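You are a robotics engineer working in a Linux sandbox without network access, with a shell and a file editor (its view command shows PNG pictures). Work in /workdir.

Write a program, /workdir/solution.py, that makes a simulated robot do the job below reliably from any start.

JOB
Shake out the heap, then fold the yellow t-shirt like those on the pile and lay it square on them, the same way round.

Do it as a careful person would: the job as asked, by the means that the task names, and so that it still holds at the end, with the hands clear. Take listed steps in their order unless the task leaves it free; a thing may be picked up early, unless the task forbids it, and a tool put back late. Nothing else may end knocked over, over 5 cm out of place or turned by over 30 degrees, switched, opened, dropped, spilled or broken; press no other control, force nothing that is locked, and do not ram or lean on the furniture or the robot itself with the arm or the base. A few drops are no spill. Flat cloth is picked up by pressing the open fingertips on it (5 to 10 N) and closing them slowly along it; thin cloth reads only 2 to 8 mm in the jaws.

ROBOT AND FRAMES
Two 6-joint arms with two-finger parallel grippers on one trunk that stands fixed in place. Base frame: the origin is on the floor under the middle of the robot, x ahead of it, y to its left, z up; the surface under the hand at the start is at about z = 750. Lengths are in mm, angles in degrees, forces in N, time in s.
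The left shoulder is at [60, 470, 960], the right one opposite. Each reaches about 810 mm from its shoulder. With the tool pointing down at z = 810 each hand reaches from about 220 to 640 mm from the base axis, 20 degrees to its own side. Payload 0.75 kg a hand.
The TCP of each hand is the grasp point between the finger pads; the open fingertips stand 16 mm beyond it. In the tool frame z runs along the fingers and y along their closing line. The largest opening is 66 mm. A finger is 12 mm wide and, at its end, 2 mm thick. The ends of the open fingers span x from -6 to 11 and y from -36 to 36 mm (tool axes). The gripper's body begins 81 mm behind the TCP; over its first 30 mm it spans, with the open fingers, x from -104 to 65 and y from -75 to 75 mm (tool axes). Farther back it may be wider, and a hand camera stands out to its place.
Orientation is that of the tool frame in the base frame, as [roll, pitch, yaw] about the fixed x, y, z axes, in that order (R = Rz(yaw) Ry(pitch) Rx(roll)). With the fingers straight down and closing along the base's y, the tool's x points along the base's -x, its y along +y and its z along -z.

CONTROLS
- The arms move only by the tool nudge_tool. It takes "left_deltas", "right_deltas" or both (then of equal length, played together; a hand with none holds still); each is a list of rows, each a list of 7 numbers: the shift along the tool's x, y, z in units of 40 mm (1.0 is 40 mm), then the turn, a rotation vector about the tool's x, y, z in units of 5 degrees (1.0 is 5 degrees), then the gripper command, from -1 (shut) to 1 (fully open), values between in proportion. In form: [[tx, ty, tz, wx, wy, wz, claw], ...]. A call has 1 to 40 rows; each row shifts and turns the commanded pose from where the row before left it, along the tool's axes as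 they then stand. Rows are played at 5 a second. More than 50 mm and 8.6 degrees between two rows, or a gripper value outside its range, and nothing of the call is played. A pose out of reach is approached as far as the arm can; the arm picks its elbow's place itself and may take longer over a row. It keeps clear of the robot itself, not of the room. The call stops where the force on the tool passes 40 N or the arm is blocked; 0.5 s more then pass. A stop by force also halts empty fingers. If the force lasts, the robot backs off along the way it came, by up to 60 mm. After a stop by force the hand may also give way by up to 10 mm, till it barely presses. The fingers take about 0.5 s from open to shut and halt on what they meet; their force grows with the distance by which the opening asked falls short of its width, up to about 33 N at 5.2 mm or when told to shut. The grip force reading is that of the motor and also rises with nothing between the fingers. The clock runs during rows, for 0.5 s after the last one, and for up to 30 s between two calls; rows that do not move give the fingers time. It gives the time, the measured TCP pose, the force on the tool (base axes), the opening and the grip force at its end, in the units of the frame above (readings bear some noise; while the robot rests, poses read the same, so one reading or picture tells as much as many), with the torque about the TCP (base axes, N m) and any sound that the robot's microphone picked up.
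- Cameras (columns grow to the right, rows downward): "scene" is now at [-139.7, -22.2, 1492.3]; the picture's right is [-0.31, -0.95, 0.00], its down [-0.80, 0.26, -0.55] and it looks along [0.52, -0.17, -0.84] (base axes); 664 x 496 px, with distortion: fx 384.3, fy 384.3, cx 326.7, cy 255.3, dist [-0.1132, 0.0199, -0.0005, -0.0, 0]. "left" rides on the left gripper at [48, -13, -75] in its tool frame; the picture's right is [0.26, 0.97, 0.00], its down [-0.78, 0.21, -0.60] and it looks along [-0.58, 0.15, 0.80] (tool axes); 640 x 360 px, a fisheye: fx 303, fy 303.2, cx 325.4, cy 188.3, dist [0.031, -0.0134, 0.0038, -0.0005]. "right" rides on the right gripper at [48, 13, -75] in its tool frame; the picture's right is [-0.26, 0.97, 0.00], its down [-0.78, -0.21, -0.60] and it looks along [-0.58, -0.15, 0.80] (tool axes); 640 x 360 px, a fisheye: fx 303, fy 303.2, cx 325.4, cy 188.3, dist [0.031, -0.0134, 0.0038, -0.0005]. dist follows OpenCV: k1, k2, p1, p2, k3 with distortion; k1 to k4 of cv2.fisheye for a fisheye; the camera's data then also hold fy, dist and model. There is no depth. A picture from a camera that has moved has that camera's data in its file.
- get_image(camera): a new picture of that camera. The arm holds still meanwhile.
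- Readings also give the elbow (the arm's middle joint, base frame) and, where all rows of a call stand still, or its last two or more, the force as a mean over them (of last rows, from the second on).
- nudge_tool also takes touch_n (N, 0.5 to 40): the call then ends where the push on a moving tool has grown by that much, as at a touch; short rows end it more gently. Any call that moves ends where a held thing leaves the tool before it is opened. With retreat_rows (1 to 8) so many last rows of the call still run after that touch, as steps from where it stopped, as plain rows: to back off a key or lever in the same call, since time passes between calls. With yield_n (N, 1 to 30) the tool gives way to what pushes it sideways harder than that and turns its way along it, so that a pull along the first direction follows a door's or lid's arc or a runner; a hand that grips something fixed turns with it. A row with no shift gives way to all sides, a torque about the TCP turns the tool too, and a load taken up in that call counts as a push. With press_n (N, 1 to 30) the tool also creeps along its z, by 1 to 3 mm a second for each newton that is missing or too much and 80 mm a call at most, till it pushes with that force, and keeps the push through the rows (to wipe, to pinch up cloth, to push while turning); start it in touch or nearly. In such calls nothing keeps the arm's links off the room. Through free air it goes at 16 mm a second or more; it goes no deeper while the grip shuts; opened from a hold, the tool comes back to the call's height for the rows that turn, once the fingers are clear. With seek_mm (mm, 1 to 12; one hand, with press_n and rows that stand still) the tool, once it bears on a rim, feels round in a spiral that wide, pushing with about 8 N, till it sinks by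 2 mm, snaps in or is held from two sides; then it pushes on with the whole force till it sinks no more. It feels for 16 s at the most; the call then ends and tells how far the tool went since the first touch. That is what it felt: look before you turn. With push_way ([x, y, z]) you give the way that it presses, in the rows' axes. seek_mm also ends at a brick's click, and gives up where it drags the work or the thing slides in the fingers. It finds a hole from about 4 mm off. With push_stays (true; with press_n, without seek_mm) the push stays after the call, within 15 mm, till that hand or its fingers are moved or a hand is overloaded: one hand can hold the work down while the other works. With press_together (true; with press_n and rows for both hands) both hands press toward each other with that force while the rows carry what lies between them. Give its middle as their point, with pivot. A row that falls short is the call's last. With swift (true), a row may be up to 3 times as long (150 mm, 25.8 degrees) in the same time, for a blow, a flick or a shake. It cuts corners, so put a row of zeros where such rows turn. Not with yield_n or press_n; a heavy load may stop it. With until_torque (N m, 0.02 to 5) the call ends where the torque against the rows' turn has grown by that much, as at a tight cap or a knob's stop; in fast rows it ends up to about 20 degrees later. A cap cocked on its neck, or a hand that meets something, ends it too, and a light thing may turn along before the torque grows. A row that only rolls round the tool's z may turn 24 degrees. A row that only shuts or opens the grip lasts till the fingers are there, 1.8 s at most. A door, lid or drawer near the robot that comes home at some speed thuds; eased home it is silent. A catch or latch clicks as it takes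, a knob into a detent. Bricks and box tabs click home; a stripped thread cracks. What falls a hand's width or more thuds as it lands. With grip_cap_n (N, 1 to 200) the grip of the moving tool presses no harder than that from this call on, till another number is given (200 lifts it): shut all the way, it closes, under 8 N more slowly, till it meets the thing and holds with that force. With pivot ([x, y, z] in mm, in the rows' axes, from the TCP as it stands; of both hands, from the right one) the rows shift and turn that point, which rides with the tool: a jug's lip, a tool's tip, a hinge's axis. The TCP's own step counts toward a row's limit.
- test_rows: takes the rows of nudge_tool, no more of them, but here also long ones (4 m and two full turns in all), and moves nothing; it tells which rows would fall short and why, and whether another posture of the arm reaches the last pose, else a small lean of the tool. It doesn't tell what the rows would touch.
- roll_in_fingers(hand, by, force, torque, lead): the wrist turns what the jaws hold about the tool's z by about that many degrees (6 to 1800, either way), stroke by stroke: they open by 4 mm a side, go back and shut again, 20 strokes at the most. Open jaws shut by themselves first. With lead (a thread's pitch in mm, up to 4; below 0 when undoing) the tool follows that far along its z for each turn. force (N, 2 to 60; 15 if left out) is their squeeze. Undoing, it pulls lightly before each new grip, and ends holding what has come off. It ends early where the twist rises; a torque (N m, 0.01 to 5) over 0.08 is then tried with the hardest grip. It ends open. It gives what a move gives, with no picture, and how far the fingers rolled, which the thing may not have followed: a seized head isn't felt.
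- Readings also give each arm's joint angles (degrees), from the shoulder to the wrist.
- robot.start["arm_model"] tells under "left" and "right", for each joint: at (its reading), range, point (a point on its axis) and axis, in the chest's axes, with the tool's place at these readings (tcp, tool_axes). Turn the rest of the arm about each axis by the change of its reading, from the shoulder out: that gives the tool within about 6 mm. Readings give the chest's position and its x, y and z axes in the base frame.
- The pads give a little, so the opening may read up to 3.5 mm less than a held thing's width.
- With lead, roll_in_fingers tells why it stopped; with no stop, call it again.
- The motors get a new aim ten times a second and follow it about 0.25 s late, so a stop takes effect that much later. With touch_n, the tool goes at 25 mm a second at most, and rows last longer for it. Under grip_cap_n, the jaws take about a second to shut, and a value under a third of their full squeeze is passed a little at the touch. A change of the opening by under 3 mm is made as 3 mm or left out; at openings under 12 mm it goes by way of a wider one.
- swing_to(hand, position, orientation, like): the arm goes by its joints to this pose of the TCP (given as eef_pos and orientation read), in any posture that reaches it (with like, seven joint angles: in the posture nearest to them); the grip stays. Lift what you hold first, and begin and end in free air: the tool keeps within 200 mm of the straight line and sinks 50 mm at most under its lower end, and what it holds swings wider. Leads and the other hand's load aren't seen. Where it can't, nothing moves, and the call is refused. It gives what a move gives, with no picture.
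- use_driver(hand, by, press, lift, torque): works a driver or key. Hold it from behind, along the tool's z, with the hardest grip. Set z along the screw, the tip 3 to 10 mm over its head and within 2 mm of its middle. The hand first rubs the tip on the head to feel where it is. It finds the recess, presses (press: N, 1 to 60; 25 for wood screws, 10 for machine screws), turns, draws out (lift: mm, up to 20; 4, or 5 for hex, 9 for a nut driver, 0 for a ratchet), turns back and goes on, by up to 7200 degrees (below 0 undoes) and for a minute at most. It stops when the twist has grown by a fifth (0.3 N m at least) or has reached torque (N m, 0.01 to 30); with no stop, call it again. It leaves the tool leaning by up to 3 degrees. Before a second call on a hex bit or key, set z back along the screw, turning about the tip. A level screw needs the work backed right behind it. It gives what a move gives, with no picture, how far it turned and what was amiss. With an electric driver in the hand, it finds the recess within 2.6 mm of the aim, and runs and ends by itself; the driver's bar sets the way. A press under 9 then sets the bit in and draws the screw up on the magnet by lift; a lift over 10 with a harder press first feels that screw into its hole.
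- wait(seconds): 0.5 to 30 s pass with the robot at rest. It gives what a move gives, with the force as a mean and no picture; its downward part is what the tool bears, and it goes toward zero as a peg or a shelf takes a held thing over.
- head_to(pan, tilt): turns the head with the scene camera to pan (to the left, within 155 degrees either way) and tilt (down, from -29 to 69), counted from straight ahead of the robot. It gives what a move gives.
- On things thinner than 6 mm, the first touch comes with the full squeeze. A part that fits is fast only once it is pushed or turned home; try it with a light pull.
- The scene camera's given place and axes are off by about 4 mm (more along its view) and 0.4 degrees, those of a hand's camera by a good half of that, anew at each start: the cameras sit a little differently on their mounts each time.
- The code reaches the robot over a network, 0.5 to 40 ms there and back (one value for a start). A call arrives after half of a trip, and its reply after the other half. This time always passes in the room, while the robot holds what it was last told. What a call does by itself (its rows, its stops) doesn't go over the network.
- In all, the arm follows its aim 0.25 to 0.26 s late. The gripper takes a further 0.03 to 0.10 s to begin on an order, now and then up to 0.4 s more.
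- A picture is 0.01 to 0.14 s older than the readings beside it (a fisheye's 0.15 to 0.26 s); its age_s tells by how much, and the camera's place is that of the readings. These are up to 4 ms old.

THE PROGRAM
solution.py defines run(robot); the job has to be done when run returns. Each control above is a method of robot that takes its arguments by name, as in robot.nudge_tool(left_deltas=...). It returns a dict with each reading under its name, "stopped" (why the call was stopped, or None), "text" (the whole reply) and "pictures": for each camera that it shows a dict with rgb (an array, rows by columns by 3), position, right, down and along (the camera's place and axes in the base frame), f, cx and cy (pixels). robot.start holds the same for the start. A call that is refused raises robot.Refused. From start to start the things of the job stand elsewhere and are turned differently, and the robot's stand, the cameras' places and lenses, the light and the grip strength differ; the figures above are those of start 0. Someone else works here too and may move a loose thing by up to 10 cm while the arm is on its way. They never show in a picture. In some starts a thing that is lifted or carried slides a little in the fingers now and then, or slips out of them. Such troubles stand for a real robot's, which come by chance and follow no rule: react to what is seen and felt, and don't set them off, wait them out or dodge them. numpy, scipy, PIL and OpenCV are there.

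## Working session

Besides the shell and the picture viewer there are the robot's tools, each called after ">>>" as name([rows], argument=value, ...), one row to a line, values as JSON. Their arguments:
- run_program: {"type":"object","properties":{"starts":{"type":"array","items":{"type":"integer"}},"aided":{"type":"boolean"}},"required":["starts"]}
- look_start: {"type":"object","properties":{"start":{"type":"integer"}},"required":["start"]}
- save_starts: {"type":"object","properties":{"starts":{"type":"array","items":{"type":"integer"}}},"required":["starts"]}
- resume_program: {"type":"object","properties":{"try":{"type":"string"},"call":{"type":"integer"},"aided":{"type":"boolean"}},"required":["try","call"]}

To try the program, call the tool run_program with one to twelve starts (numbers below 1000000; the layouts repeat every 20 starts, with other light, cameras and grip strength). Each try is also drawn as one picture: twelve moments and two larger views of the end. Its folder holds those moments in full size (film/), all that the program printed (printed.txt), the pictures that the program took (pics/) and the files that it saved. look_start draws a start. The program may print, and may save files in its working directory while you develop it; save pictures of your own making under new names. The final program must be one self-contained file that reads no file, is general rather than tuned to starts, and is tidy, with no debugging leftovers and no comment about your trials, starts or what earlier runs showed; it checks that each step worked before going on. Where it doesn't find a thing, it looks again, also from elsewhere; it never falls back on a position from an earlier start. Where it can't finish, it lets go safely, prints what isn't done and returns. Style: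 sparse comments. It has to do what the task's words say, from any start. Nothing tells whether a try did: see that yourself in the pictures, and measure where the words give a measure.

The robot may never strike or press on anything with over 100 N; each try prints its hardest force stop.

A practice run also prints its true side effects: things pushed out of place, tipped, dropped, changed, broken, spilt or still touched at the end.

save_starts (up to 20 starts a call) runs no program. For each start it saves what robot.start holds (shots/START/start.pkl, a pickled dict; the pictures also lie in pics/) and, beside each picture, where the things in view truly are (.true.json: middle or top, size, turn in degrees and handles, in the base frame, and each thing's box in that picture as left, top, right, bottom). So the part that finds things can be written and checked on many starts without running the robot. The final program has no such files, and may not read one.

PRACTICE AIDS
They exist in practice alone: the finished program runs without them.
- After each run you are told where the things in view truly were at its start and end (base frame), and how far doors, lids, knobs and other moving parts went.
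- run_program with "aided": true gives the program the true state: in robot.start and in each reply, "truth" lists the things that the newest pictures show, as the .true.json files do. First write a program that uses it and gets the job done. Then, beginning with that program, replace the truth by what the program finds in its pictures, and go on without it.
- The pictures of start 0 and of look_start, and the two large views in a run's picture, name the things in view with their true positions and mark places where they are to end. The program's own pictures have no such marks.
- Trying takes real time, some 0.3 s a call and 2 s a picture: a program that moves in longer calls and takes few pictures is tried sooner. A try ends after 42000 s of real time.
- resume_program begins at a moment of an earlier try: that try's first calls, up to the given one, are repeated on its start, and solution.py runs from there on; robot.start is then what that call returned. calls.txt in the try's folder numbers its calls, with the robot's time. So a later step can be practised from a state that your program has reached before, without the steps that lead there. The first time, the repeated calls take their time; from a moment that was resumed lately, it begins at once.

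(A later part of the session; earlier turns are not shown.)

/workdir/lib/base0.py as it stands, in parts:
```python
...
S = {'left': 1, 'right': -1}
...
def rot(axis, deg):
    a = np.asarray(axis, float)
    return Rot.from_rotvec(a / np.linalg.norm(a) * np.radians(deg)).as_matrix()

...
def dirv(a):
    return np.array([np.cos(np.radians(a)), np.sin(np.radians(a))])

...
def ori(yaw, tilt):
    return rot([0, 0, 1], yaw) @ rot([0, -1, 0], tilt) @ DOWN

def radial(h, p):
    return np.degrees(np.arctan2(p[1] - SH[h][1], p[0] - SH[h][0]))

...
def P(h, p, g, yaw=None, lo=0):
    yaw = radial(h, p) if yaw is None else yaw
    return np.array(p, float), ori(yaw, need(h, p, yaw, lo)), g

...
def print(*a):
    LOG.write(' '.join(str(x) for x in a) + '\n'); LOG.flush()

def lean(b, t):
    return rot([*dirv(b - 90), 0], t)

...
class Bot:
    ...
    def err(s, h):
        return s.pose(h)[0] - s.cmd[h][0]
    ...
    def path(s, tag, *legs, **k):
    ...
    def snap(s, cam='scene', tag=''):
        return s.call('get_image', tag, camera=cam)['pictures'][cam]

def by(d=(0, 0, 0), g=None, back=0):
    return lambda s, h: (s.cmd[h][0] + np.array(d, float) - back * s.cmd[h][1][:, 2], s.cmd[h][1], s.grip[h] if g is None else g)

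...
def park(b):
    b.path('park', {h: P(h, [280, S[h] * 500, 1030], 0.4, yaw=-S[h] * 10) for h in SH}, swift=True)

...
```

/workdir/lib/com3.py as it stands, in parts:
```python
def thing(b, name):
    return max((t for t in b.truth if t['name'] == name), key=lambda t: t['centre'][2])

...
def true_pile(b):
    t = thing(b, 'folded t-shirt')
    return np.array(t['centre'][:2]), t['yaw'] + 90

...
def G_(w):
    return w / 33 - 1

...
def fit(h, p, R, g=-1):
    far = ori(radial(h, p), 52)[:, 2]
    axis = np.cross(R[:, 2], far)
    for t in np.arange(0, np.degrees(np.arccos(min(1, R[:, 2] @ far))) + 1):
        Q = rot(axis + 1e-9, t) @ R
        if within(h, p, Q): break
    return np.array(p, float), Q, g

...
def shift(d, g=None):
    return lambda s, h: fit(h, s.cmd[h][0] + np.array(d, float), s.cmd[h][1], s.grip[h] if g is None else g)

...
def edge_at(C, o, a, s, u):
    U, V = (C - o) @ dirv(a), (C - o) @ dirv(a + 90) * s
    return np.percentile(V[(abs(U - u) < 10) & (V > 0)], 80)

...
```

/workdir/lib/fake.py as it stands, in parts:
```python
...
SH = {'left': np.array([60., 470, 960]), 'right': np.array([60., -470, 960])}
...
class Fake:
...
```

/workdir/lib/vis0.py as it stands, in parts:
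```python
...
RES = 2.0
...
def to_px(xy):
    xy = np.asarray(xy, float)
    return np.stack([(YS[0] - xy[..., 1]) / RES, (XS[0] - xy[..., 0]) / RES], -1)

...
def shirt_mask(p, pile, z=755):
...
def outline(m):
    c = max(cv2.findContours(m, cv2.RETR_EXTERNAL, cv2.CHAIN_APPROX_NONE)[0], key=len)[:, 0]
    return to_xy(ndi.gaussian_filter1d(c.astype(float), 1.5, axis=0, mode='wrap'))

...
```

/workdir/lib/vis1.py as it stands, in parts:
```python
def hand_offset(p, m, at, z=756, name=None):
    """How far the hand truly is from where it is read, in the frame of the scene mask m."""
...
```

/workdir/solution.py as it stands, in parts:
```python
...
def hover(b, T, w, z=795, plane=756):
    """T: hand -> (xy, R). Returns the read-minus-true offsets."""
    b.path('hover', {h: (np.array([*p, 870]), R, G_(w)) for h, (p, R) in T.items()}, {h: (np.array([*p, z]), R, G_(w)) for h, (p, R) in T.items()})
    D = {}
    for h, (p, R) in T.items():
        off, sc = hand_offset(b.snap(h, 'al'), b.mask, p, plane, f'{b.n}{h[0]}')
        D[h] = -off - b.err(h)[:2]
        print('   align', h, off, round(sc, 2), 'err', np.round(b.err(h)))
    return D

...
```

View /workdir/tmp/o.png

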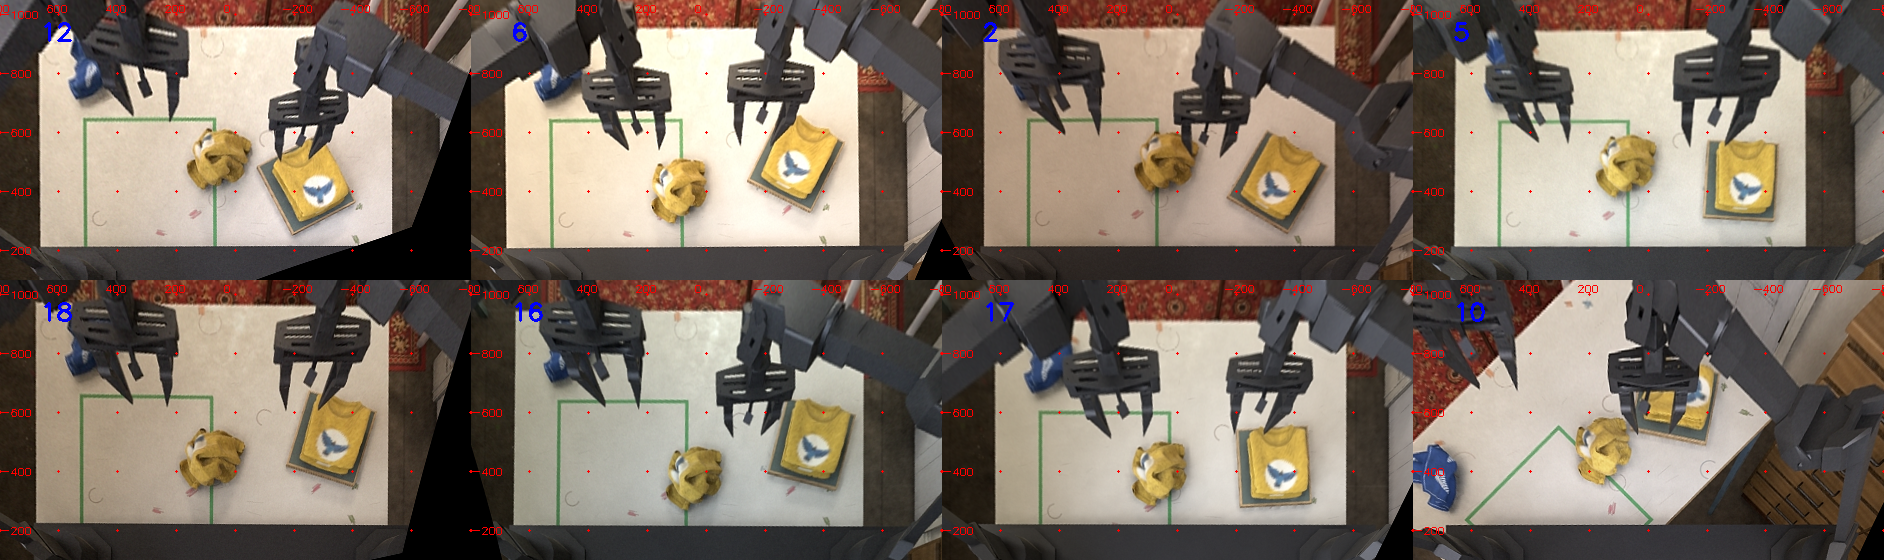

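```bash
cd /workdir; cat > lib/push.py <<'EOF'

HALF = np.array([130., 120.])
RHO2 = 20000.
RIM = np.array([(x, y) for x in (-1, -.5, 0, .5, 1) for y in (-1, -.5, 0, .5, 1) if max(abs(x), abs(y)) == 1]) * HALF

def turned(v, a):
    c, s = np.cos(np.radians(a)), np.sin(np.radians(a))
    return np.stack([c * v[..., 0] - s * v[..., 1], s * v[..., 0] + c * v[..., 1]], -1)

def compose(p, d):
    return np.concatenate([p[..., :2] + turned(d[..., :2], p[..., 2]), p[..., 2:] + d[..., 2:]], -1)

def strokes():
    """Contact points, edge normals and the board's motion every 12 mm, in the board's frame."""
    K, Mv = [], []
    for k in range(4):
        for s in np.linspace(-80, 80, 9):
            for phi in (-20, -10, 0, 10, 20):
                c = -HALF[k % 2] * dirv(90 * k) + s * dirv(90 * k + 90); v = dirv(90 * k + phi)
                a = np.degrees((c[0] * v[1] - c[1] * v[0]) / RHO2) * 12 * np.arange(24)
                xy = np.vstack([[0, 0], np.cumsum(turned(12 * v, (a[1:] + a[:-1]) / 2), 0)])
                K.append([*c, 90 * k]); Mv.append(np.column_stack([xy, a]))
    return np.array(K), np.array(Mv)

CONTACT, MOTION = strokes()
PITCHES = (14, 25, 38, 48)

def clearance(m):
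    d = ndi.distance_transform_edt(m == 0) * RES
    def at(xy):
        c = np.round(to_px(xy)).astype(int)
        return d[c[..., 1].clip(0, d.shape[0] - 1), c[..., 0].clip(0, d.shape[1] - 1)]
    return at

def can_push(h, K, pitch):
    w = K[..., :2] - turned(np.array([216 * np.sin(np.radians(pitch)), 0]), K[..., 2]) - SH[h][:2]
    z = 216 * np.cos(np.radians(pitch)) - 210
    d = np.sqrt((w ** 2).sum(-1) + z * z)
    return (d < 582) & (d > 215) & (w[..., 0] > 60) & (np.arcsin(z / d) + np.arccos(np.minimum(d / 606, 1)) > .22)

def options(pose, free, pick=slice(None)):
    Q = compose(pose, MOTION[pick]); K = compose(Q, CONTACT[pick][:, None])
    rim = Q[..., None, :2] + turned(RIM, Q[..., None, 2])
    gap, near = free(rim).min(-1), rim[..., 0].min(-1)
    ok = (gap >= np.minimum(gap[:, :1], 16)) & (near >= np.minimum(near[:, :1], 190)) & (K[..., 0] > 255)
    ok &= (free(compose(K[:, :1, None], np.array([[-25., y, 0] for y in (-35, 0, 35)]))[..., :2]).min(-1) > 18)
    how = np.full(ok.shape, -1)
    for i, (h, t) in reversed(list(enumerate(WAYS))):
        how[np.logical_and.accumulate(ok & can_push(h, K, t), 1)] = i
    return Q, K, how

WAYS = [(h, t) for h in ('right', 'left') for t in PITCHES]

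def miss(Q, goal):
    return np.hypot(np.linalg.norm(Q[..., :2] - goal[:2], axis=-1), 2 * (Q[..., 2] - goal[2]))

def plan_stroke(pose, goal, free):
    Q, K, how = options(pose, free)
    cost = np.where(how >= 0, miss(Q, goal), 1e9); cost[:, 0] = 1e9
    if cost.min() > 14:
        for i in range(0, len(Q), 2):
            for j in range(3, Q.shape[1], 3):
                if cost[i, j] < miss(pose, goal) + 30 and i // 5 % 2 == 0:
                    Q2, _, how2 = options(Q[i, j], free, slice(0, None, 4))
                    cost[i, j] = min(cost[i, j], np.where(how2 >= 0, miss(Q2, goal), 1e9).min() + 10 + .05 * miss(Q[i, j], goal))
    i, j = np.unravel_index(np.argmin(cost), cost.shape)
    return (K[i, :j + 1], Q[i, j], *WAYS[how[i, j]]) if cost[i, j] < miss(pose, goal) - 3 else None

def push_pose(h, k, pitch, flip, back, z):
    return np.array([*(k[:2] - back * dirv(k[2])), z]), ori(k[2], pitch) @ rot([0, 0, 1], 180 * flip), 1

def stroke(b, K, h, pitch):
    flip = np.cos(np.radians(K[0, 2] - radial(h, K[0]))) < -0.1
    at = lambda k, back, z: {h: push_pose(h, k, pitch, flip, back, z)}
    b.path('push', {h: fit(h, *at(K[0], 40, 930)[h])}, at(K[0], 32, 790), dict(at(K[0], 32, 750), step=20))
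    b.path('push2', *[dict(at(k, 6, 750), step=25) for k in [*K[:-1:2], K[-1]]], {})
    b.path('off', at(K[-1], 30, 760), {h: fit(h, *at(K[-1], 45, 930)[h])})

def board_pose(b):
    t = thing(b, 'shirt board')
    return np.array([*t['centre'][:2], t['yaw'] + 90])

def slide_board(b, goal, m, tol=16):
    free = clearance(m)
    for _ in range(5):
        b.snap(tag='board'); pose = board_pose(b)
        print('board', pose, 'goal', np.round(goal))
        if miss(pose, goal) < tol: break
        t = time.process_time(); plan = plan_stroke(pose, goal, free)
        if plan is None: break
        K, Q, h, pitch = plan
        print('   stroke', h, pitch, np.round(K[0]), len(K), '->', np.round(Q), round(time.process_time() - t, 1))
        stroke(b, K, h, pitch); park(b)
    return pose

def dock(m):
    free = clearance(m)
    Q = np.stack(np.meshgrid(np.arange(340, 480, 5.), np.arange(-330, -100, 5.), [12., 18, 24], indexing='ij'), -1).reshape(-1, 3)
    rim = Q[:, None, :2] + turned(RIM, Q[:, None, 2])
    ok = (free(rim).min(1) > 28) & (rim[..., 0].min(1) > 205)
    far = np.linalg.norm(compose(Q, np.array([90., 70, 0]))[:, :2] - SH['left'][:2], axis=1)
    print('dock reach', far[ok].min())
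    return Q[np.argmin(far + 1e3 * ~ok)]
EOF
cat > lib/exp4.py <<'EOF'

def see(b, pile, tag, z=755):
    p = b.snap(tag=tag)
    b.mask = shirt_mask(p, true_pile(b), z)[0]
    return outline(b.mask)

def hover(b, T, w, back=50, plane=756):
    """T: hand -> (xyz, R). Returns what to add to a seen place to get the fingers there."""
    at = lambda k, up: {h: fit(h, p - k * R[:, 2] + [0, 0, up], R, G_(w)) for h, (p, R) in T.items()}
    b.path('hover', at(back, 80), at(back, 8))
    D = {}
    for h, (p, R) in T.items():
        off, sc = hand_offset(b.snap(h, 'al'), b.mask, p[:2], plane, f'{b.n}{h[0]}')
        D[h] = np.array([*(-off - 0.5 * b.err(h)[:2]), 0])
        print('   align', h, off, round(sc, 2), 'err', np.round(b.err(h)))
    return D

def parked(b):
    for h in SH:
        p, R, g = P(h, [280, S[h] * 500, 1030], 0.4, yaw=-S[h] * 10); b.cmd[h] = (p, R); b.grip[h] = g

def v3(xy, z=0):
    return np.array([xy[0], xy[1], z], float)

def blend(R0, R1, f):
    return Rot.from_rotvec(Rot.from_matrix(R1 @ R0.T).as_rotvec() * f).as_matrix() @ R0

def strip_frame(C):
    a = 0
    for _ in range(2):
        e, n = dirv(a), dirv(a + 90); u, v = C @ e, C @ n
        band = (u > u.min() + 50) & (u < u.max() - 30); mid = (v[band].max() + v[band].min()) / 2
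        f = [np.polyfit(u[band & (s * (v - mid) > 0)] - u.max(), v[band & (s * (v - mid) > 0)], 1) for s in (1, -1)]
        o = np.percentile(u, 95) * e + (f[0][1] + f[1][1]) / 2 * n
        a += np.degrees(np.arctan((f[0][0] + f[1][0]) / 2))
    return o, a

def half_fold(b, pile):
    C = see(b, pile, 'strip', 757)
    o, a = strip_frame(C); e, n = dirv(a), dirv(a + 90)
    hw = {h: edge_at(C, o, a, S[h], -25) for h in SH}
    G = {h: o - 12 * e + S[h] * (hw[h] - 16) * n for h in SH}
    R = {h: fit(h, [*G[h], 742], ori(radial(h, G[h]), 30))[1] for h in SH}
    D = hover(b, {h: (v3(G[h], 752), R[h]) for h in SH}, 42)
    T = {h: fit(h, v3(G[h], 742) + D[h], R[h], G_(42)) for h in SH}
    b.path('down', {h: (p + [0, 0, 26], R_, g) for h, (p, R_, g) in T.items()}, T)
    b.path('shut', dict({h: by((0, 0, 4), -1) for h in SH}, n=3), {})
    Rend = {h: lean(a - S[h] * 90, 28) @ ori(radial(h, G[h]), 0) for h in SH}
    def at(du, z):
        return dict({h: fit(h, v3(T[h][0][:2] + du * e - S[h] * 4 * n, z), blend(T[h][1], Rend[h], np.clip(-du / 300, 0, 1))) for h in SH}, step=36)
    b.path('raise', at(0, 800), at(0, 905))
    C = see(b, pile, 'raised', 757)
    u, v = (C - o) @ e, (C - o) @ n
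    top = u[abs(v) < 62].min()
    du = top + 16 + 12 + 30
    print('strip', o, a, hw, 'top', top, 'du', du)
    b.path('half', at(du * .35, 905), at(du * .75, 860), at(du * .96, 815), at(du, 786))
    for _ in range(2):
        C = see(b, pile, 'held', 765)
        u, v = (C - o) @ e, (C - o) @ n
        length = np.percentile(u[(abs(v) < 55) & (u > top + 150)], 50) - top
        print('length', length)
        if abs(length - 218) < 4: break
        du += 2 * np.clip(218 - length, -15, 15)
        b.path('adjust', at(du, 792), at(du, 786))
    b.path('open', {h: by(g=G_(26)) for h in SH}, {h: by((*(-10 * e), 12)) for h in SH}, {h: by((0, 0, 50), back=40) for h in SH})
    park(b)
    return a

def packet_frame(C, a):
    an = cv2.minAreaRect(C.astype(np.float32))[2]
    a = a + (an - a + 45) % 90 - 45
    e, n = dirv(a), dirv(a + 90); u, v = C @ e, C @ n
    c = (np.percentile(u, 8) + np.percentile(u, 92)) / 2 * e + (np.percentile(v, 10) + np.percentile(v, 90)) / 2 * n
    return c, a

def side_tool(h, a, pitch, flip, fwd=0):
    return ori(a - S[h] * (90 - fwd), pitch) @ rot([0, 0, 1], S[h] * (90 - flip))

def carry(b, kind):
    C = see(b, None, 'packet', 762); pc, pa = true_pile(b)
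    c, a = packet_frame(C, 0); e, n = dirv(a), dirv(a + 90)
    u, v = (C - c) @ e, (C - c) @ n
    end = np.median(u[(u > 60) & (abs(v) < 60)])
    hw = {h: edge_at(C, c, a, S[h], end - 165) for h in SH}
    top = {h: u[abs(S[h] * v - hw[h] + 18) < 6].min() for h in SH}
    print('packet', c, a, 'end', end, 'hw', hw, 'top', top)
    if kind == 2:
        w, pitch = 52, 24
        G = {h: v3(c + (top[h] + 24) * e + S[h] * (hw[h] - 14) * n, 743 + w / 2 * np.sin(np.radians(pitch))) for h in SH}
        R = {h: side_tool(h, a, pitch, 0, -8) for h in SH}
        inset = 16
    else:
        w = 50
        G = {h: v3(c + (top[h] + 15) * e + S[h] * (hw[h] - 18) * n, 742) for h in SH}
        R = {h: side_tool(h, a, 35, 90) for h in SH}
        inset = 0
    D = hover(b, {h: (G[h] + [0, 0, 15], R[h]) for h in SH}, w, plane=762)
    T = {h: (G[h] + D[h], R[h], G_(w)) for h in SH}
    b.path('down', {h: (p + [0, 0, 35], R_, g) for h, (p, R_, g) in T.items()}, dict(T, step=20))
    b.path('shut', dict({h: (v3(T[h][0], 747), R[h], -1) for h in SH}, n=4), {})
    b.snap('left', 'got'); b.snap('right', 'got')
    mid = (T['left'][0] + T['right'][0])[:2] / 2; half = (T['left'][0] - T['right'][0])[:2] @ n / 2 - (8 if kind == 2 else 0)
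    L = end - ((G['left'] + G['right'])[:2] / 2 - c) @ e - (0 if kind == 2 else 10)
    def at(m, yaw, z, flip, pitch, fwd=0):
        return dict({h: fit(h, v3(m + S[h] * half * dirv(yaw + 90), z), side_tool(h, yaw, pitch, flip if kind == 2 else 90, fwd * (h == 'left'))) for h in SH}, step=36)
    hi = 60 if kind == 2 else 45
    b.path('lift', at(mid + 5 * e, a, 790, 10, 35), at(mid + .25 * L * e, a, 755 + .65 * L, 45, hi), at(mid + .7 * L * e, a, 765 + L, 80, hi), at(mid + .7 * L * e, a, 850 + L, 90, hi))
    b.snap(tag='hang')
    pe = dirv(pa); foot = pc - 108 * pe
    arc = lambda t, z0=812: (foot + L * np.sin(np.radians(t)) * pe, pa, z0 + L * np.cos(np.radians(t)), 90 + t)
    b.path('carry', at(foot - 10 * pe, pa, 850 + L, 90, hi, 10), {}, {}, at(foot - 10 * pe, pa, 806 + L, 90, hi, 10))
    b.snap(tag='touch')
    b.path('lay', *[at(*arc(t), hi + 5, 10) for t in (25, 50, 70, 87)])
    b.snap(tag='placed')
    if kind == 2:
        b.path('open', {h: by((0, 0, 6), G_(22)) for h in SH}, dict({h: by((0, 0, -8), back=55) for h in SH}, step=20), {h: by((0, 0, 80), back=30) for h in SH})
    else:
        b.path('open', {h: by(g=G_(26)) for h in SH}, {h: shift((*(14 * pe), 10)) for h in SH}, {h: by((0, 0, 50), back=50) for h in SH})
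    park(b)
    b.snap(tag='end')

def run(robot):
    b = Bot(robot); parked(b); b.snap(); pile = true_pile(b); home = board_pose(b)
    a = half_fold(b, pile)
    see(b, pile, 'folded', 762)
    slide_board(b, dock(b.mask), b.mask)
    carry(b, 2)
    slide_board(b, home, np.zeros_like(b.mask) + np.eye(*b.mask.shape, k=790, dtype=np.uint8))
    b.snap(tag='final')
EOF
cat > lib/dry4.py <<'EOF'
import sys,glob,os; sys.path[:0]=['/workdir/lib','/workdir']
os.chdir('/workdir/tmp')
import fake, solution as so, cam, numpy as np, cv2
def poly(q): return np.vstack([np.linspace(q[i],q[(i+1)%len(q)],60) for i in range(len(q))])
def place(q,o,a): return np.array(o)+q[:,:1]*so.dirv(a)+q[:,1:]*so.dirv(a+90)
STRIP=np.array([(0,78),(-412,92),(-428,50),(-415,0),(-428,-50),(-412,-92),(0,-78)],float)
PACK=np.array([(-150,88),(-352,92),(-368,50),(-355,0),(-368,-50),(-352,-92),(-150,-88)],float)
def see(b,pile,tag,z=0):
    q=place({'strip':STRIP,'raised':STRIP+[60,0]}.get(tag,PACK),O,A)
    b.mask=np.zeros((len(so.XS),len(so.YS)),np.uint8); cv2.fillPoly(b.mask,[so.to_px(q).astype(np.int32)],1)
    return poly(q)
so.see=see; so.hand_offset=lambda *a:(np.zeros(2),1)
oc=so.Bot.call; op=so.plan_stroke
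O=(float(sys.argv[1]),float(sys.argv[2])); A=float(sys.argv[3])
for s in map(int,sys.argv[4:]):
    f=fake.Fake(s)
    so.P0=None
    for h in so.SH:
        p,R,g=so.P(h,[280,so.S[h]*500,1030],0.4,yaw=-so.S[h]*10); f.p[h]=p-16*R[:,2]; f.R[h]=R
        for k in range(3): f.q[h]=fake.ik.ik(h,f.q[h],f.p[h],R)[0]
    def call(s_,name,tag='',**k):
        r=oc(s_,name,tag,**k)
        if f.warn: print(s,s_.n,tag,f.warn); f.warn={}
        return r
    def plan(pose,goal,free):
        r=op(pose,goal,free)
        print(s,np.round(pose),'goal',np.round(goal),r and (np.round(r[1]),r[2],r[3]))
        if r:
            for t in f.truth[1:]: t['centre'][:2]=r[1][:2]; t['yaw']=r[1][2]-90
        return r
    so.Bot.call=call; so.plan_stroke=plan
    so.run(f); print(s,'time',round(f.t))
EOF
cat lib/base0.py lib/vis0.py lib/vis1.py lib/com3.py lib/push.py lib/exp4.py > solution.py; time python3 lib/dry4.py 640 -10 0 3; grep -E "dock|stroke" tmp/log.txt; python3 lib/dry4.py 635 10 -8 6 19 12
```

```text
3 5 down {'hands': (-26, 1)}
3 6 shut {'hands': (-26, 3)}
3 7 raise {'hands': (-18, 1)}
3 8 half {'hands': (-25, 0)}
3 [ 419. -434.   29.] goal [ 375. -290.   24.] (array([ 381., -295.,   21.]), 'right', 14)
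3 24 lift {'right short': (31, (4, [322, -90, 831], [42, 24, 118, 78, 33, -175])), 'left short': (19, (4, [322, 70, 831], [44, 25, 115, 77, 32, -175]))}
3 26 carry {'left short': (21, (12, [243, -261, 1047], [76, 54, 22, 1, 48, 9]))}
3 30 open {'left short': (201, (3, [396, -147, 850], [63, 52, 71, -144, 7, 175])), 'left jump': (37, (1, [413, -175, 840], [62, 60, 57, -98, 3, 175]))}
3 31 park {'left short': (140, (1, [342, 128, 986], [44, -2, 116, -151, -32, 175]))}
3 [ 381. -295.   21.] goal [ 419. -434.   29.] (array([ 420., -434.,   30.]), 'right', 14)
3 37 park {'left short': (25, (0, [280, 500, 1046], [-8, -26, 118, -175, -88, 162]))}
3 time 53
dock reach 755.541615017168
   stroke right 14 [ 442. -558.  119.] 13 -> [ 381. -295.   21.] 0.0
   stroke right 14 [ 338. -183.  291.] 13 -> [ 420. -434.   30.] 0.0
6 5 down {'hands': (-28, 1)}
6 6 shut {'hands': (-28, 3)}
6 7 raise {'hands': (-21, 1)}
6 8 half {'hands': (-30, 0)}
6 [ 497. -311.  -27.] goal [ 375. -245.   24.] (array([ 441., -402.,    3.]), 'right', 14)
6 12 push {'right short': (23, (15, [514, -145, 766], [38, 70, 25, -6, 96, -25]))}
6 [ 441. -402.    3.] goal [ 375. -245.   24.] (array([ 377., -247.,   22.]), 'right', 14)
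6 22 hover {'left short': (43, (20, [319, 159, 909], [40, 9, 112, 28, 52, 175]))}
6 25 down {'left short': (5, (0, [314, 140, 803], [42, 24, 115, 38, 36, 175]))}
6 29 lift {'right short': (22, (8, [336, -32, 885], [47, 23, 117, 113, 33, -175])), 'left short': (309, (16, [442, 121, 1045], [24, 19, 87, 63, 69, 175]))}
6 31 carry {'left short': (531, (6, [310, -91, 1045], [64, 18, 89, 29, 14, 175])), 'left jump': (168, (7, [291, -122, 1045], [68, 23, 81, 2, 16, 7]))}
6 33 lay {'left short': (247, (13, [417, -141, 829], [61, 55, 68, -158, 7, 175]))}
6 35 open {'left short': (293, (3, [391, -99, 850], [61, 44, 87, -171, 15, 175]))}
6 36 park {'left short': (121, (1, [339, 157, 986], [40, -6, 120, -148, -33, 175]))}
6 [ 377. -247.   22.] goal [ 497. -311.  -27.] (array([ 499., -424.,    8.]), 'right', 14)
6 42 park {'left short': (25, (0, [280, 500, 1046], [-8, -26, 118, -175, -88, 162]))}
6 [ 499. -424.    8.] goal [ 497. -311.  -27.] (array([ 498., -306.,  -26.]), 'right', 14)
6 47 park {'left short': (25, (0, [280, 500, 1046], [-8, -26, 118, -175, -88, 162]))}
6 time 75
19 5 down {'hands': (-28, 1)}
19 6 shut {'hands': (-28, 3)}
19 7 raise {'hands': (-21, 1)}
19 8 half {'hands': (-30, 0)}
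19 [ 401. -466.   -1.] goal [ 375. -245.   24.] (array([ 392., -240.,   25.]), 'right', 14)
19 [ 392. -240.   25.] goal [ 375. -245.   24.] (array([ 381., -243.,   24.]), 'right', 14)
19 17 push {'right short': (84, (14, [568, -223, 786], [26, 70, 14, 0, 104, 0]))}
19 18 push2 {'right short': (9, (0, [556, -229, 766], [26, 70, 27, 0, 96, 0]))}
19 22 hover {'left short': (43, (20, [319, 159, 909], [40, 9, 112, 28, 52, 175]))}
19 25 down {'left short': (5, (0, [314, 140, 803], [42, 24, 115, 38, 36, 175]))}
19 29 lift {'right short': (22, (8, [336, -32, 885], [47, 23, 117, 113, 33, -175])), 'left short': (309, (16, [442, 121, 1045], [24, 19, 87, 63, 69, 175]))}
19 31 carry {'left short': (561, (6, [311, -93, 1045], [64, 19, 89, 21, 12, 175])), 'left jump': (169, (7, [293, -124, 1045], [69, 23, 80, -5, 17, 6]))}
19 33 lay {'left short': (218, (13, [416, -136, 829], [61, 54, 70, -148, 10, 175]))}
19 35 open {'left short': (263, (3, [388, -94, 850], [62, 44, 88, -160, 17, 175]))}
19 36 park {'left short': (133, (1, [336, 159, 986], [41, -7, 122, -150, -31, 175]))}
19 [ 381. -243.   24.] goal [ 401. -466.   -1.] (array([ 387., -469.,   -1.]), 'right', 14)
19 42 park {'left short': (25, (0, [280, 500, 1046], [-8, -26, 118, -175, -88, 162]))}
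19 time 66
12 5 down {'hands': (-28, 1)}
12 6 shut {'hands': (-28, 3)}
12 7 raise {'hands': (-21, 1)}
12 8 half {'hands': (-30, 0)}
12 [ 418. -234.   27.] goal [ 375. -245.   24.] (array([ 423., -270.,   29.]), 'right', 14)
12 [ 423. -270.   29.] goal [ 375. -245.   24.] (array([ 397., -245.,   23.]), 'right', 14)
12 [ 397. -245.   23.] goal [ 375. -245.   24.] (array([ 373., -246.,   24.]), 'right', 14)
12 22 push {'right short': (92, (15, [565, -216, 766], [26, 70, 14, 1, 102, 3]))}
12 23 push2 {'right short': (14, (0, [553, -221, 766], [26, 70, 26, 1, 96, 3]))}
12 27 hover {'left short': (43, (20, [319, 159, 909], [40, 9, 112, 28, 52, 175]))}
12 30 down {'left short': (5, (0, [314, 140, 803], [42, 24, 115, 38, 36, 175]))}
12 34 lift {'right short': (22, (8, [336, -32, 885], [47, 23, 117, 113, 33, -175])), 'left short': (309, (16, [442, 121, 1045], [24, 19, 87, 63, 69, 175]))}
12 36 carry {'left short': (608, (7, [300, -104, 1045], [66, 19, 88, 8, 10, 175])), 'left jump': (162, (8, [283, -133, 1045], [71, 24, 78, -12, 18, 13]))}
12 38 lay {'left short': (220, (13, [410, -139, 829], [62, 54, 71, -148, 10, 175]))}
12 40 open {'left short': (264, (3, [382, -97, 850], [62, 44, 88, -160, 17, 175]))}
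12 41 park {'left short': (133, (1, [333, 157, 986], [42, -7, 122, -150, -31, 175]))}
12 [ 373. -246.   24.] goal [ 418. -234.   27.] (array([ 424., -297.,   27.]), 'right', 14)
12 44 push {'right platform': (16, 18)}
12 45 push2 {'right platform': (16, 0)}
12 47 park {'left short': (25, (0, [280, 500, 1046], [-8, -26, 118, -175, -88, 162]))}
12 [ 424. -297.   27.] goal [ 418. -234.   27.] (array([ 417., -237.,   27.]), 'right', 14)
12 52 park {'left short': (25, (0, [280, 500, 1046], [-8, -26, 118, -175, -88, 162]))}
12 time 76
real	0m1.068s
user	0m1.131s
sys	0m0.071s
```

```bash
cd /workdir; ls; ls lib runs; wc -l lib/*.py solution.py
```

```text
lib
pics
runs
shots
solution.py
start0
tmp
lib:
base0.py
cam.py
com3.py
dry.py
dry4.py
exp1.py
exp2.py
exp3.py
exp4.py
fake.py
ik.py
mont.py
push.py
show.py
t1.py
view.py
vis0.py
vis1.py

runs:
002_start10
003_start0
004_start0
004_start5
004_start9
005_start0
005_start1
005_start11
005_start14
005_start19
005_start3
005_start4
005_start7
006_start0
006_start1
006_start11
006_start13
006_start14
006_start16
006_start18
006_start19
006_start3
006_start4
006_start7
006_start9
007_start11
007_start19
007_start3
008_start0
008_start1
008_start11
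008_start13
008_start14
008_start15
008_start19
008_start3
008_start4
008_start7
008_start8
008_start9
009_start3
010_start15
  141 lib/base0.py
   33 lib/cam.py
  128 lib/com3.py
   26 lib/dry.py
   32 lib/dry4.py
  141 lib/exp1.py
   24 lib/exp2.py
  150 lib/exp3.py
  130 lib/exp4.py
   49 lib/fake.py
   25 lib/ik.py
   13 lib/mont.py
  103 lib/push.py
   24 lib/show.py
   20 lib/t1.py
   20 lib/view.py
  101 lib/vis0.py
   26 lib/vis1.py
  629 solution.py
 1815 total
```

```bash
cd /workdir; cat lib/base0.py lib/vis0.py lib/vis1.py
```

```text
import time, json, pickle
import numpy as np
from scipy.spatial.transform import Rotation as Rot

SH = {'left': np.array([60., 470, 960]), 'right': np.array([60., -470, 960])}
S = {'left': 1, 'right': -1}
DOWN = np.diag([-1., 1, -1])
KNOWN = ('clock', 'left_', 'right_', 'chest', 'head pan', 'left joints allow', 'right joints allow')

def rot(axis, deg):
    a = np.asarray(axis, float)
    return Rot.from_rotvec(a / np.linalg.norm(a) * np.radians(deg)).as_matrix()

def unit(v):
    v = np.asarray(v, float); return v / (np.linalg.norm(v) + 1e-9)

def dirv(a):
    return np.array([np.cos(np.radians(a)), np.sin(np.radians(a))])

def ang(v):
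    return np.degrees(np.arctan2(v[1], v[0]))

def ori(yaw, tilt):
    return rot([0, 0, 1], yaw) @ rot([0, -1, 0], tilt) @ DOWN

def radial(h, p):
    return np.degrees(np.arctan2(p[1] - SH[h][1], p[0] - SH[h][0]))

def need(h, p, yaw, lo=0, lim=590):
    ts = np.arange(lo, 120, 1.)
    d = np.array([np.linalg.norm(np.asarray(p) - 216 * ori(yaw, t)[:, 2] - SH[h]) for t in ts])
    return ts[np.argmax(d < lim)] if (d < lim).any() else ts[np.argmin(d)]

def P(h, p, g, yaw=None, lo=0):
    yaw = radial(h, p) if yaw is None else yaw
    return np.array(p, float), ori(yaw, need(h, p, yaw, lo)), g

LOG = open('log.txt', 'w')
def print(*a):
    LOG.write(' '.join(str(x) for x in a) + '\n'); LOG.flush()

def lean(b, t):
    return rot([*dirv(b - 90), 0], t)

def P2(h, p, g, yaw, lo=0, lim=590):
    b = radial(h, p)
    for t in np.arange(lo, 80, 1.):
        R = lean(b, t) @ ori(yaw, 0)
        if np.linalg.norm(np.asarray(p) - 216 * R[:, 2] - SH[h]) < lim: break
    return np.array(p, float), R, g

class Bot:
    def __init__(s, robot):
        s.r = robot; s.last = robot.start; s.truth = robot.start.get('truth'); s.n = 0
        s.cmd = {h: s.pose(h) for h in SH}
        s.grip = {h: s.last[h + '_gripper_width'] / 33 - 1 if s.last[h + '_gripper_width'] > 12 else -1 for h in SH}
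    def pose(s, h):
        R = Rot.from_euler('xyz', s.last[h + '_orientation'], degrees=True).as_matrix()
        return np.array(s.last[h + '_eef_pos'], float) + 16 * R[:, 2], R
    def err(s, h):
        return s.pose(h)[0] - s.cmd[h][0]
    def shirt(s):
        return [t for t in s.truth if t['name'] == 't-shirt'][0]
    def call(s, name, tag='', **k):
        t = time.time(); r = getattr(s.r, name)(**k); s.n += 1
        if 'left_eef_pos' in r: s.last = r
        if r.get('truth') and any(t['name'] == 't-shirt' for t in r['truth']): s.truth = r['truth']
        print(f'#{s.n}', name, tag, 'dt %.0f' % (time.time() - t), time.strftime('%H:%M'), 'clock', r.get('clock'), 'stop', r.get('stopped'))
        for l in r['text'].split('\n'):
            if not l.startswith(KNOWN) and l != 'taken': print('    TEXT', l)
        if 'left_eef_pos' in r:
            for h in SH:
                if h + '_deltas' not in k: continue
                p, R = s.pose(h)
                print('   ', h[0], np.round(p), 'err', np.round(p - s.cmd[h][0]), np.round(np.degrees(Rot.from_matrix(R @ s.cmd[h][1].T).as_rotvec()), 1), 'F', s.last[h + '_contact_force'], 'w', s.last[h + '_gripper_width'], s.last[h + '_finger_force'])
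        for t in r.get('truth', []) or []:
            if t.get('name') == 't-shirt': print('    T', np.array(t['own_corners'], int).tolist(), t['neck'], t['lies_open'], t['top_z'])
        return r
    def path(s, tag, *legs, **k):
        rows = {h: [] for h in SH}
        used = [h for h in SH if any(h in l for l in legs)]
        big = 3 if k.get('swift') else 1
        for leg in legs:
            n = leg.get('n', 1)
            goal = {h: leg.get(h, (*s.cmd[h], s.grip[h])) for h in used}
            goal = {h: (g(s, h) if callable(g) else g) for h, g in goal.items()}
            for h, (p, R, g) in goal.items():
                p0, R0 = s.cmd[h]
                d = np.linalg.norm((p - 16 * R[:, 2]) - (p0 - 16 * R0[:, 2]))
                n = max(n, d / leg.get('step', 46 * big), np.degrees(Rot.from_matrix(R0.T @ R).magnitude()) / (8.3 * big))
            n = int(np.ceil(n - 1e-6))
            for h, (p, R, g) in goal.items():
                p0, R0 = s.cmd[h]; w = Rot.from_matrix(R0.T @ R).as_rotvec() / n
                Rc = R0; g0 = s.grip[h]
                for i in range(n):
                    Rn = Rc @ Rot.from_rotvec(w).as_matrix()
                    d = (p - p0) / n - 16 * (Rn[:, 2] - Rc[:, 2])
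                    rows[h].append([float(x) for x in (*(Rc.T @ d / 40), *(np.degrees(w) / 5), np.clip(g0 + (g - g0) * (i + 1) / n, -1, 1))])
                    Rc = Rn
                s.cmd[h] = (np.array(p, float), R); s.grip[h] = g
        for i in range(0, len(rows[used[0]]), 40):
            r = s.call('nudge_tool', tag, **{h + '_deltas': rows[h][i:i + 40] for h in used}, **k)
            if r['stopped']: break
        if r['stopped'] or any(np.linalg.norm(s.err(h)) > 45 for h in used):
            print('    RESYNC')
            for h in used: s.cmd[h] = s.pose(h)
        return r
    def snap(s, cam='scene', tag=''):
        return s.call('get_image', tag, camera=cam)['pictures'][cam]

def by(d=(0, 0, 0), g=None, back=0):
    return lambda s, h: (s.cmd[h][0] + np.array(d, float) - back * s.cmd[h][1][:, 2], s.cmd[h][1], s.grip[h] if g is None else g)

def pinch(b, G, width=46, z=742, rows=3, yaw={}, lo=15, above=850):
    g = width / 33 - 1
    T = {h: P(h, [*G[h], z], g, yaw.get(h), lo) for h in G}
    b.path('above', {h: (np.array([*G[h], above]), T[h][1], g) for h in G})
    b.path('down', {h: (T[h][0] + [0, 0, 25], T[h][1], g) for h in G}, T)
    b.path('shut', dict({h: by((0, 0, 4), -1) for h in G}, n=rows), {})

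def release(b, hands, g=0.2):
    b.path('open', {h: by(g=g) for h in hands}, {h: by((0, 0, 25), back=50) for h in hands}, {h: by((0, 0, 45)) for h in hands})

def park(b):
    b.path('park', {h: P(h, [280, S[h] * 500, 1030], 0.4, yaw=-S[h] * 10) for h in SH}, swift=True)

def pair(c, half, z, a=0, lo=0):
    n = dirv(a + 90)
    return {h: P(h, [*(np.array(c, float) + S[h] * half * n), z], -1, lo=lo) for h in SH}

def stretch(b, c, half, z, a=0, lo=55, step=30, most=290):
    n = dirv(a + 90)
    while half < most:
        half += step
        b.path('stretch', pair(c, half, z, a, lo))
        pull = (b.err('right') - b.err('left'))[:2] @ n
        if pull > 16: return half - (pull - 8) / 2
    return half

def shake(b, c, half, z, a=0, lo=55):
    b.path('shake', *[l for dz in (60, -50, 60, -50) for l in (pair(c, half, z + dz, a, lo), {})], pair(c, half, z, a, lo), swift=True)
import cv2
from scipy import ndimage as ndi

RES = 2.0
XS = np.arange(1000, 150, -RES); YS = np.arange(800, -800, -RES)

def project(p, Q):
    d = np.asarray(Q, float) - p['position']
    x, y, z = d @ p['right'], d @ p['down'], d @ p['along']
    k = np.asarray(p['dist'], float)
    if p.get('model') == 'fisheye':
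        r = np.hypot(x, y) + 1e-9; t = np.arctan2(r, z)
        s = t * (1 + k[0] * t**2 + k[1] * t**4 + k[2] * t**6 + k[3] * t**8) / r
        u, v = x * s, y * s
    else:
        z = np.maximum(z, 1e-3); x, y = x / z, y / z; r2 = x * x + y * y
        s = 1 + k[0] * r2 + k[1] * r2**2 + k[4] * r2**3
        u = x * s + 2 * k[2] * x * y + k[3] * (r2 + 2 * x * x); v = y * s + k[2] * (r2 + 2 * y * y) + 2 * k[3] * x * y
    return np.stack([p['f'] * u + p['cx'], p.get('fy', p['f']) * v + p['cy']], -1)

def top_view(p, z):
    X, Y = np.meshgrid(XS, YS, indexing='ij')
    uv = project(p, np.stack([X, Y, np.full_like(X, z)], -1)).astype(np.float32)
    return cv2.remap(np.ascontiguousarray(p['rgb']), uv[..., 0], uv[..., 1], cv2.INTER_LINEAR)

def to_xy(cr):
    cr = np.asarray(cr, float)
    return np.stack([XS[0] - RES * cr[..., 1], YS[0] - RES * cr[..., 0]], -1)

def to_px(xy):
    xy = np.asarray(xy, float)
    return np.stack([(YS[0] - xy[..., 1]) / RES, (XS[0] - xy[..., 0]) / RES], -1)

def balanced(im):
    (c0, r0), (c1, r1) = to_px([[750, 350], [250, -350]]).astype(int)
    q = im[r0:r1:3, c0:c1:3].reshape(-1, 3).astype(np.float32)
    q = q[q[:, 2] >= np.percentile(q[:, 2], 60)]
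    return im.astype(np.float32) / np.median(q, 0)

def yellow(k):
    r, g, b = k[..., 0] + 1e-3, k[..., 1], k[..., 2]
    m = (b < 0.68 * r) & (g > 0.70 * r) & (r > 0.2)
    return cv2.morphologyEx(m.astype(np.uint8), cv2.MORPH_OPEN, np.ones((3, 3), np.uint8))

def rect(c, a, hu, hv):
    e, n = dirv(a), dirv(a + 90)
    return np.array([np.asarray(c[:2]) + su * hu * e + sv * hv * n for su, sv in ((1, 1), (-1, 1), (-1, -1), (1, -1))])

def shirt_mask(p, pile, z=755):
    k = balanced(top_view(p, z)); m = yellow(k)
    if pile is not None:
        c, a = pile; cam = p['position']
        q = [cam[:2] + (rect(c, a, hu, hv) - cam[:2]) * (cam[2] - z) / (cam[2] - h) for h, hu, hv in ((750, 134, 124), (810, 124, 104))]
        cv2.fillConvexPoly(m, cv2.convexHull(to_px(np.vstack(q)).astype(np.int32)), 0)
    n, lab, st, cen = cv2.connectedComponentsWithStats(m)
    ok = [i for i in range(1, n) if abs(to_xy(cen[i])[1]) < 500 and to_xy(cen[i])[0] < 850]
    i = max(ok, key=lambda i: st[i, 4])
    return ndi.binary_fill_holes(lab == i).astype(np.uint8), k

def outline(m):
    c = max(cv2.findContours(m, cv2.RETR_EXTERNAL, cv2.CHAIN_APPROX_NONE)[0], key=len)[:, 0]
    return to_xy(ndi.gaussian_filter1d(c.astype(float), 1.5, axis=0, mode='wrap'))

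def find_hem(C, depth=120):
    best = None
    for a in range(0, 360, 3):
        e, n = dirv(a), dirv(a + 90)
        u, v = C @ e, C @ n
        top = np.percentile(u, 93)
        band = (u > top - depth) & (u < top - 25)
        if band.sum() < 20: continue
        mid = (v[band].max() + v[band].min()) / 2
        l, r = np.median(v[band & (v > mid)]), np.median(v[band & (v < mid)])
        if not 250 < l - r < 360: continue
        on = (u > top - 30) & (v < l - 20) & (v > r + 20)
        if on.sum() < 20: continue
        h = np.median(u[on])
        def cover(t, d, lo, hi):
            s = np.zeros(12); i = ((t - lo) / (hi - lo) * 12); w = (i >= 0) & (i < 12)
            np.maximum.at(s, i[w].astype(int), np.exp(-(d[w] / 9) ** 2))
            return s.mean()
        sc = (cover(v, u - h, r + 15, l - 15) ** 2 * cover(u, v - l, h - depth, h - 15) * cover(u, v - r, h - depth, h - 15)) ** .25
        if best is None or sc > best['score']: best = dict(score=sc, a=a, h=h, l=l, r=r)
    if best:
        e, n = dirv(best['a']), dirv(best['a'] + 90)
        for s, key in ((1, 'L'), (-1, 'R')):
            best[key] = C[np.argmax(C @ (e + s * n) - 1e3 * (C @ e < best['h'] - 60))]
    return best

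def body_frame(C, a, depth=(30, 220)):
    """Origin at the middle of the hem, axis a from the collar to the hem, from the two side edges."""
    for _ in range(3):
        e, n = dirv(a), dirv(a + 90)
        u, v = C @ e, C @ n
        h = np.percentile(u, 95)
        band = (u < h - depth[0]) & (u > h - depth[1])
        mid = (v[band].max() + v[band].min()) / 2
        fits = [np.polyfit(u[band & (s * (v - mid) > 0)] - h, v[band & (s * (v - mid) > 0)], 1) for s in (1, -1)]
        o = h * e + (fits[0][1] + fits[1][1]) / 2 * n
        a += np.degrees(np.arctan((fits[0][0] + fits[1][0]) / 2))
    return o, a, fits[0][1] - fits[1][1] - 120 * (fits[0][0] - fits[1][0])

def hand_offset(p, m, at, z=756, name=None):
    """How far the hand truly is from where it is read, in the frame of the scene mask m."""
    r, k = 45, 18
    c = np.round(to_px(at)).astype(int)
    g = np.mgrid[-r:r + 1, -r:r + 1]
    xy = to_xy(np.stack([c[0] + g[1], c[1] + g[0]], -1))
    uv = project(p, np.dstack([xy, np.full(xy.shape[:2], z)])).astype(np.float32)
    im = cv2.remap(np.ascontiguousarray(p['rgb']), uv[..., 0], uv[..., 1], cv2.INTER_LINEAR).astype(np.float32) + 1e-3
    hue = im[..., 2] / im[..., 0]
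    lit = im[..., 0] > 0.5 * np.percentile(im[..., 0], 90)
    cloth = lit & (hue < 0.6); bare = ndi.binary_erosion(lit & (hue > 0.68), iterations=1)
    w = np.exp(-(g[0] ** 2 + g[1] ** 2) / (2 * 24 ** 2))
    t = (w * (ndi.binary_erosion(cloth, iterations=1).astype(float) - bare)).astype(np.float32)
    big = cv2.getRectSubPix(m.astype(np.float32) * 2 - 1, (2 * (r + k) + 1,) * 2, tuple(map(float, c)))
    score = cv2.matchTemplate(cv2.GaussianBlur(big, (0, 0), 2), t, cv2.TM_CCORR)
    d = np.mgrid[-k:k + 1, -k:k + 1]
    score = score / np.abs(t).sum()
    i = np.unravel_index(np.argmax(score - 1.2e-4 * (d[0] ** 2 + d[1] ** 2)), score.shape)
    off = -RES * (np.array(i) - k)
    if name:
        v = im.astype(np.uint8).copy(); sub = (big[i[0]:i[0] + 2 * r + 1, i[1]:i[1] + 2 * r + 1] > 0).astype(np.uint8)
        v = cv2.resize(v, None, fx=3, fy=3); cs = cv2.findContours(cv2.resize(sub, None, fx=3, fy=3), cv2.RETR_LIST, cv2.CHAIN_APPROX_NONE)[0]
        cv2.drawContours(v, cs, -1, (255, 0, 0), 1); cv2.circle(v, (3 * r + 1, 3 * r + 1), 3, (0, 0, 255), -1)
        cv2.putText(v, f'{name} {off} {score[i]:.2f}', (3, 15), 0, .45, (0, 0, 255), 1); cv2.imwrite(f'al_{name}.png', v[:, :, ::-1])
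    return off, score[i]
```

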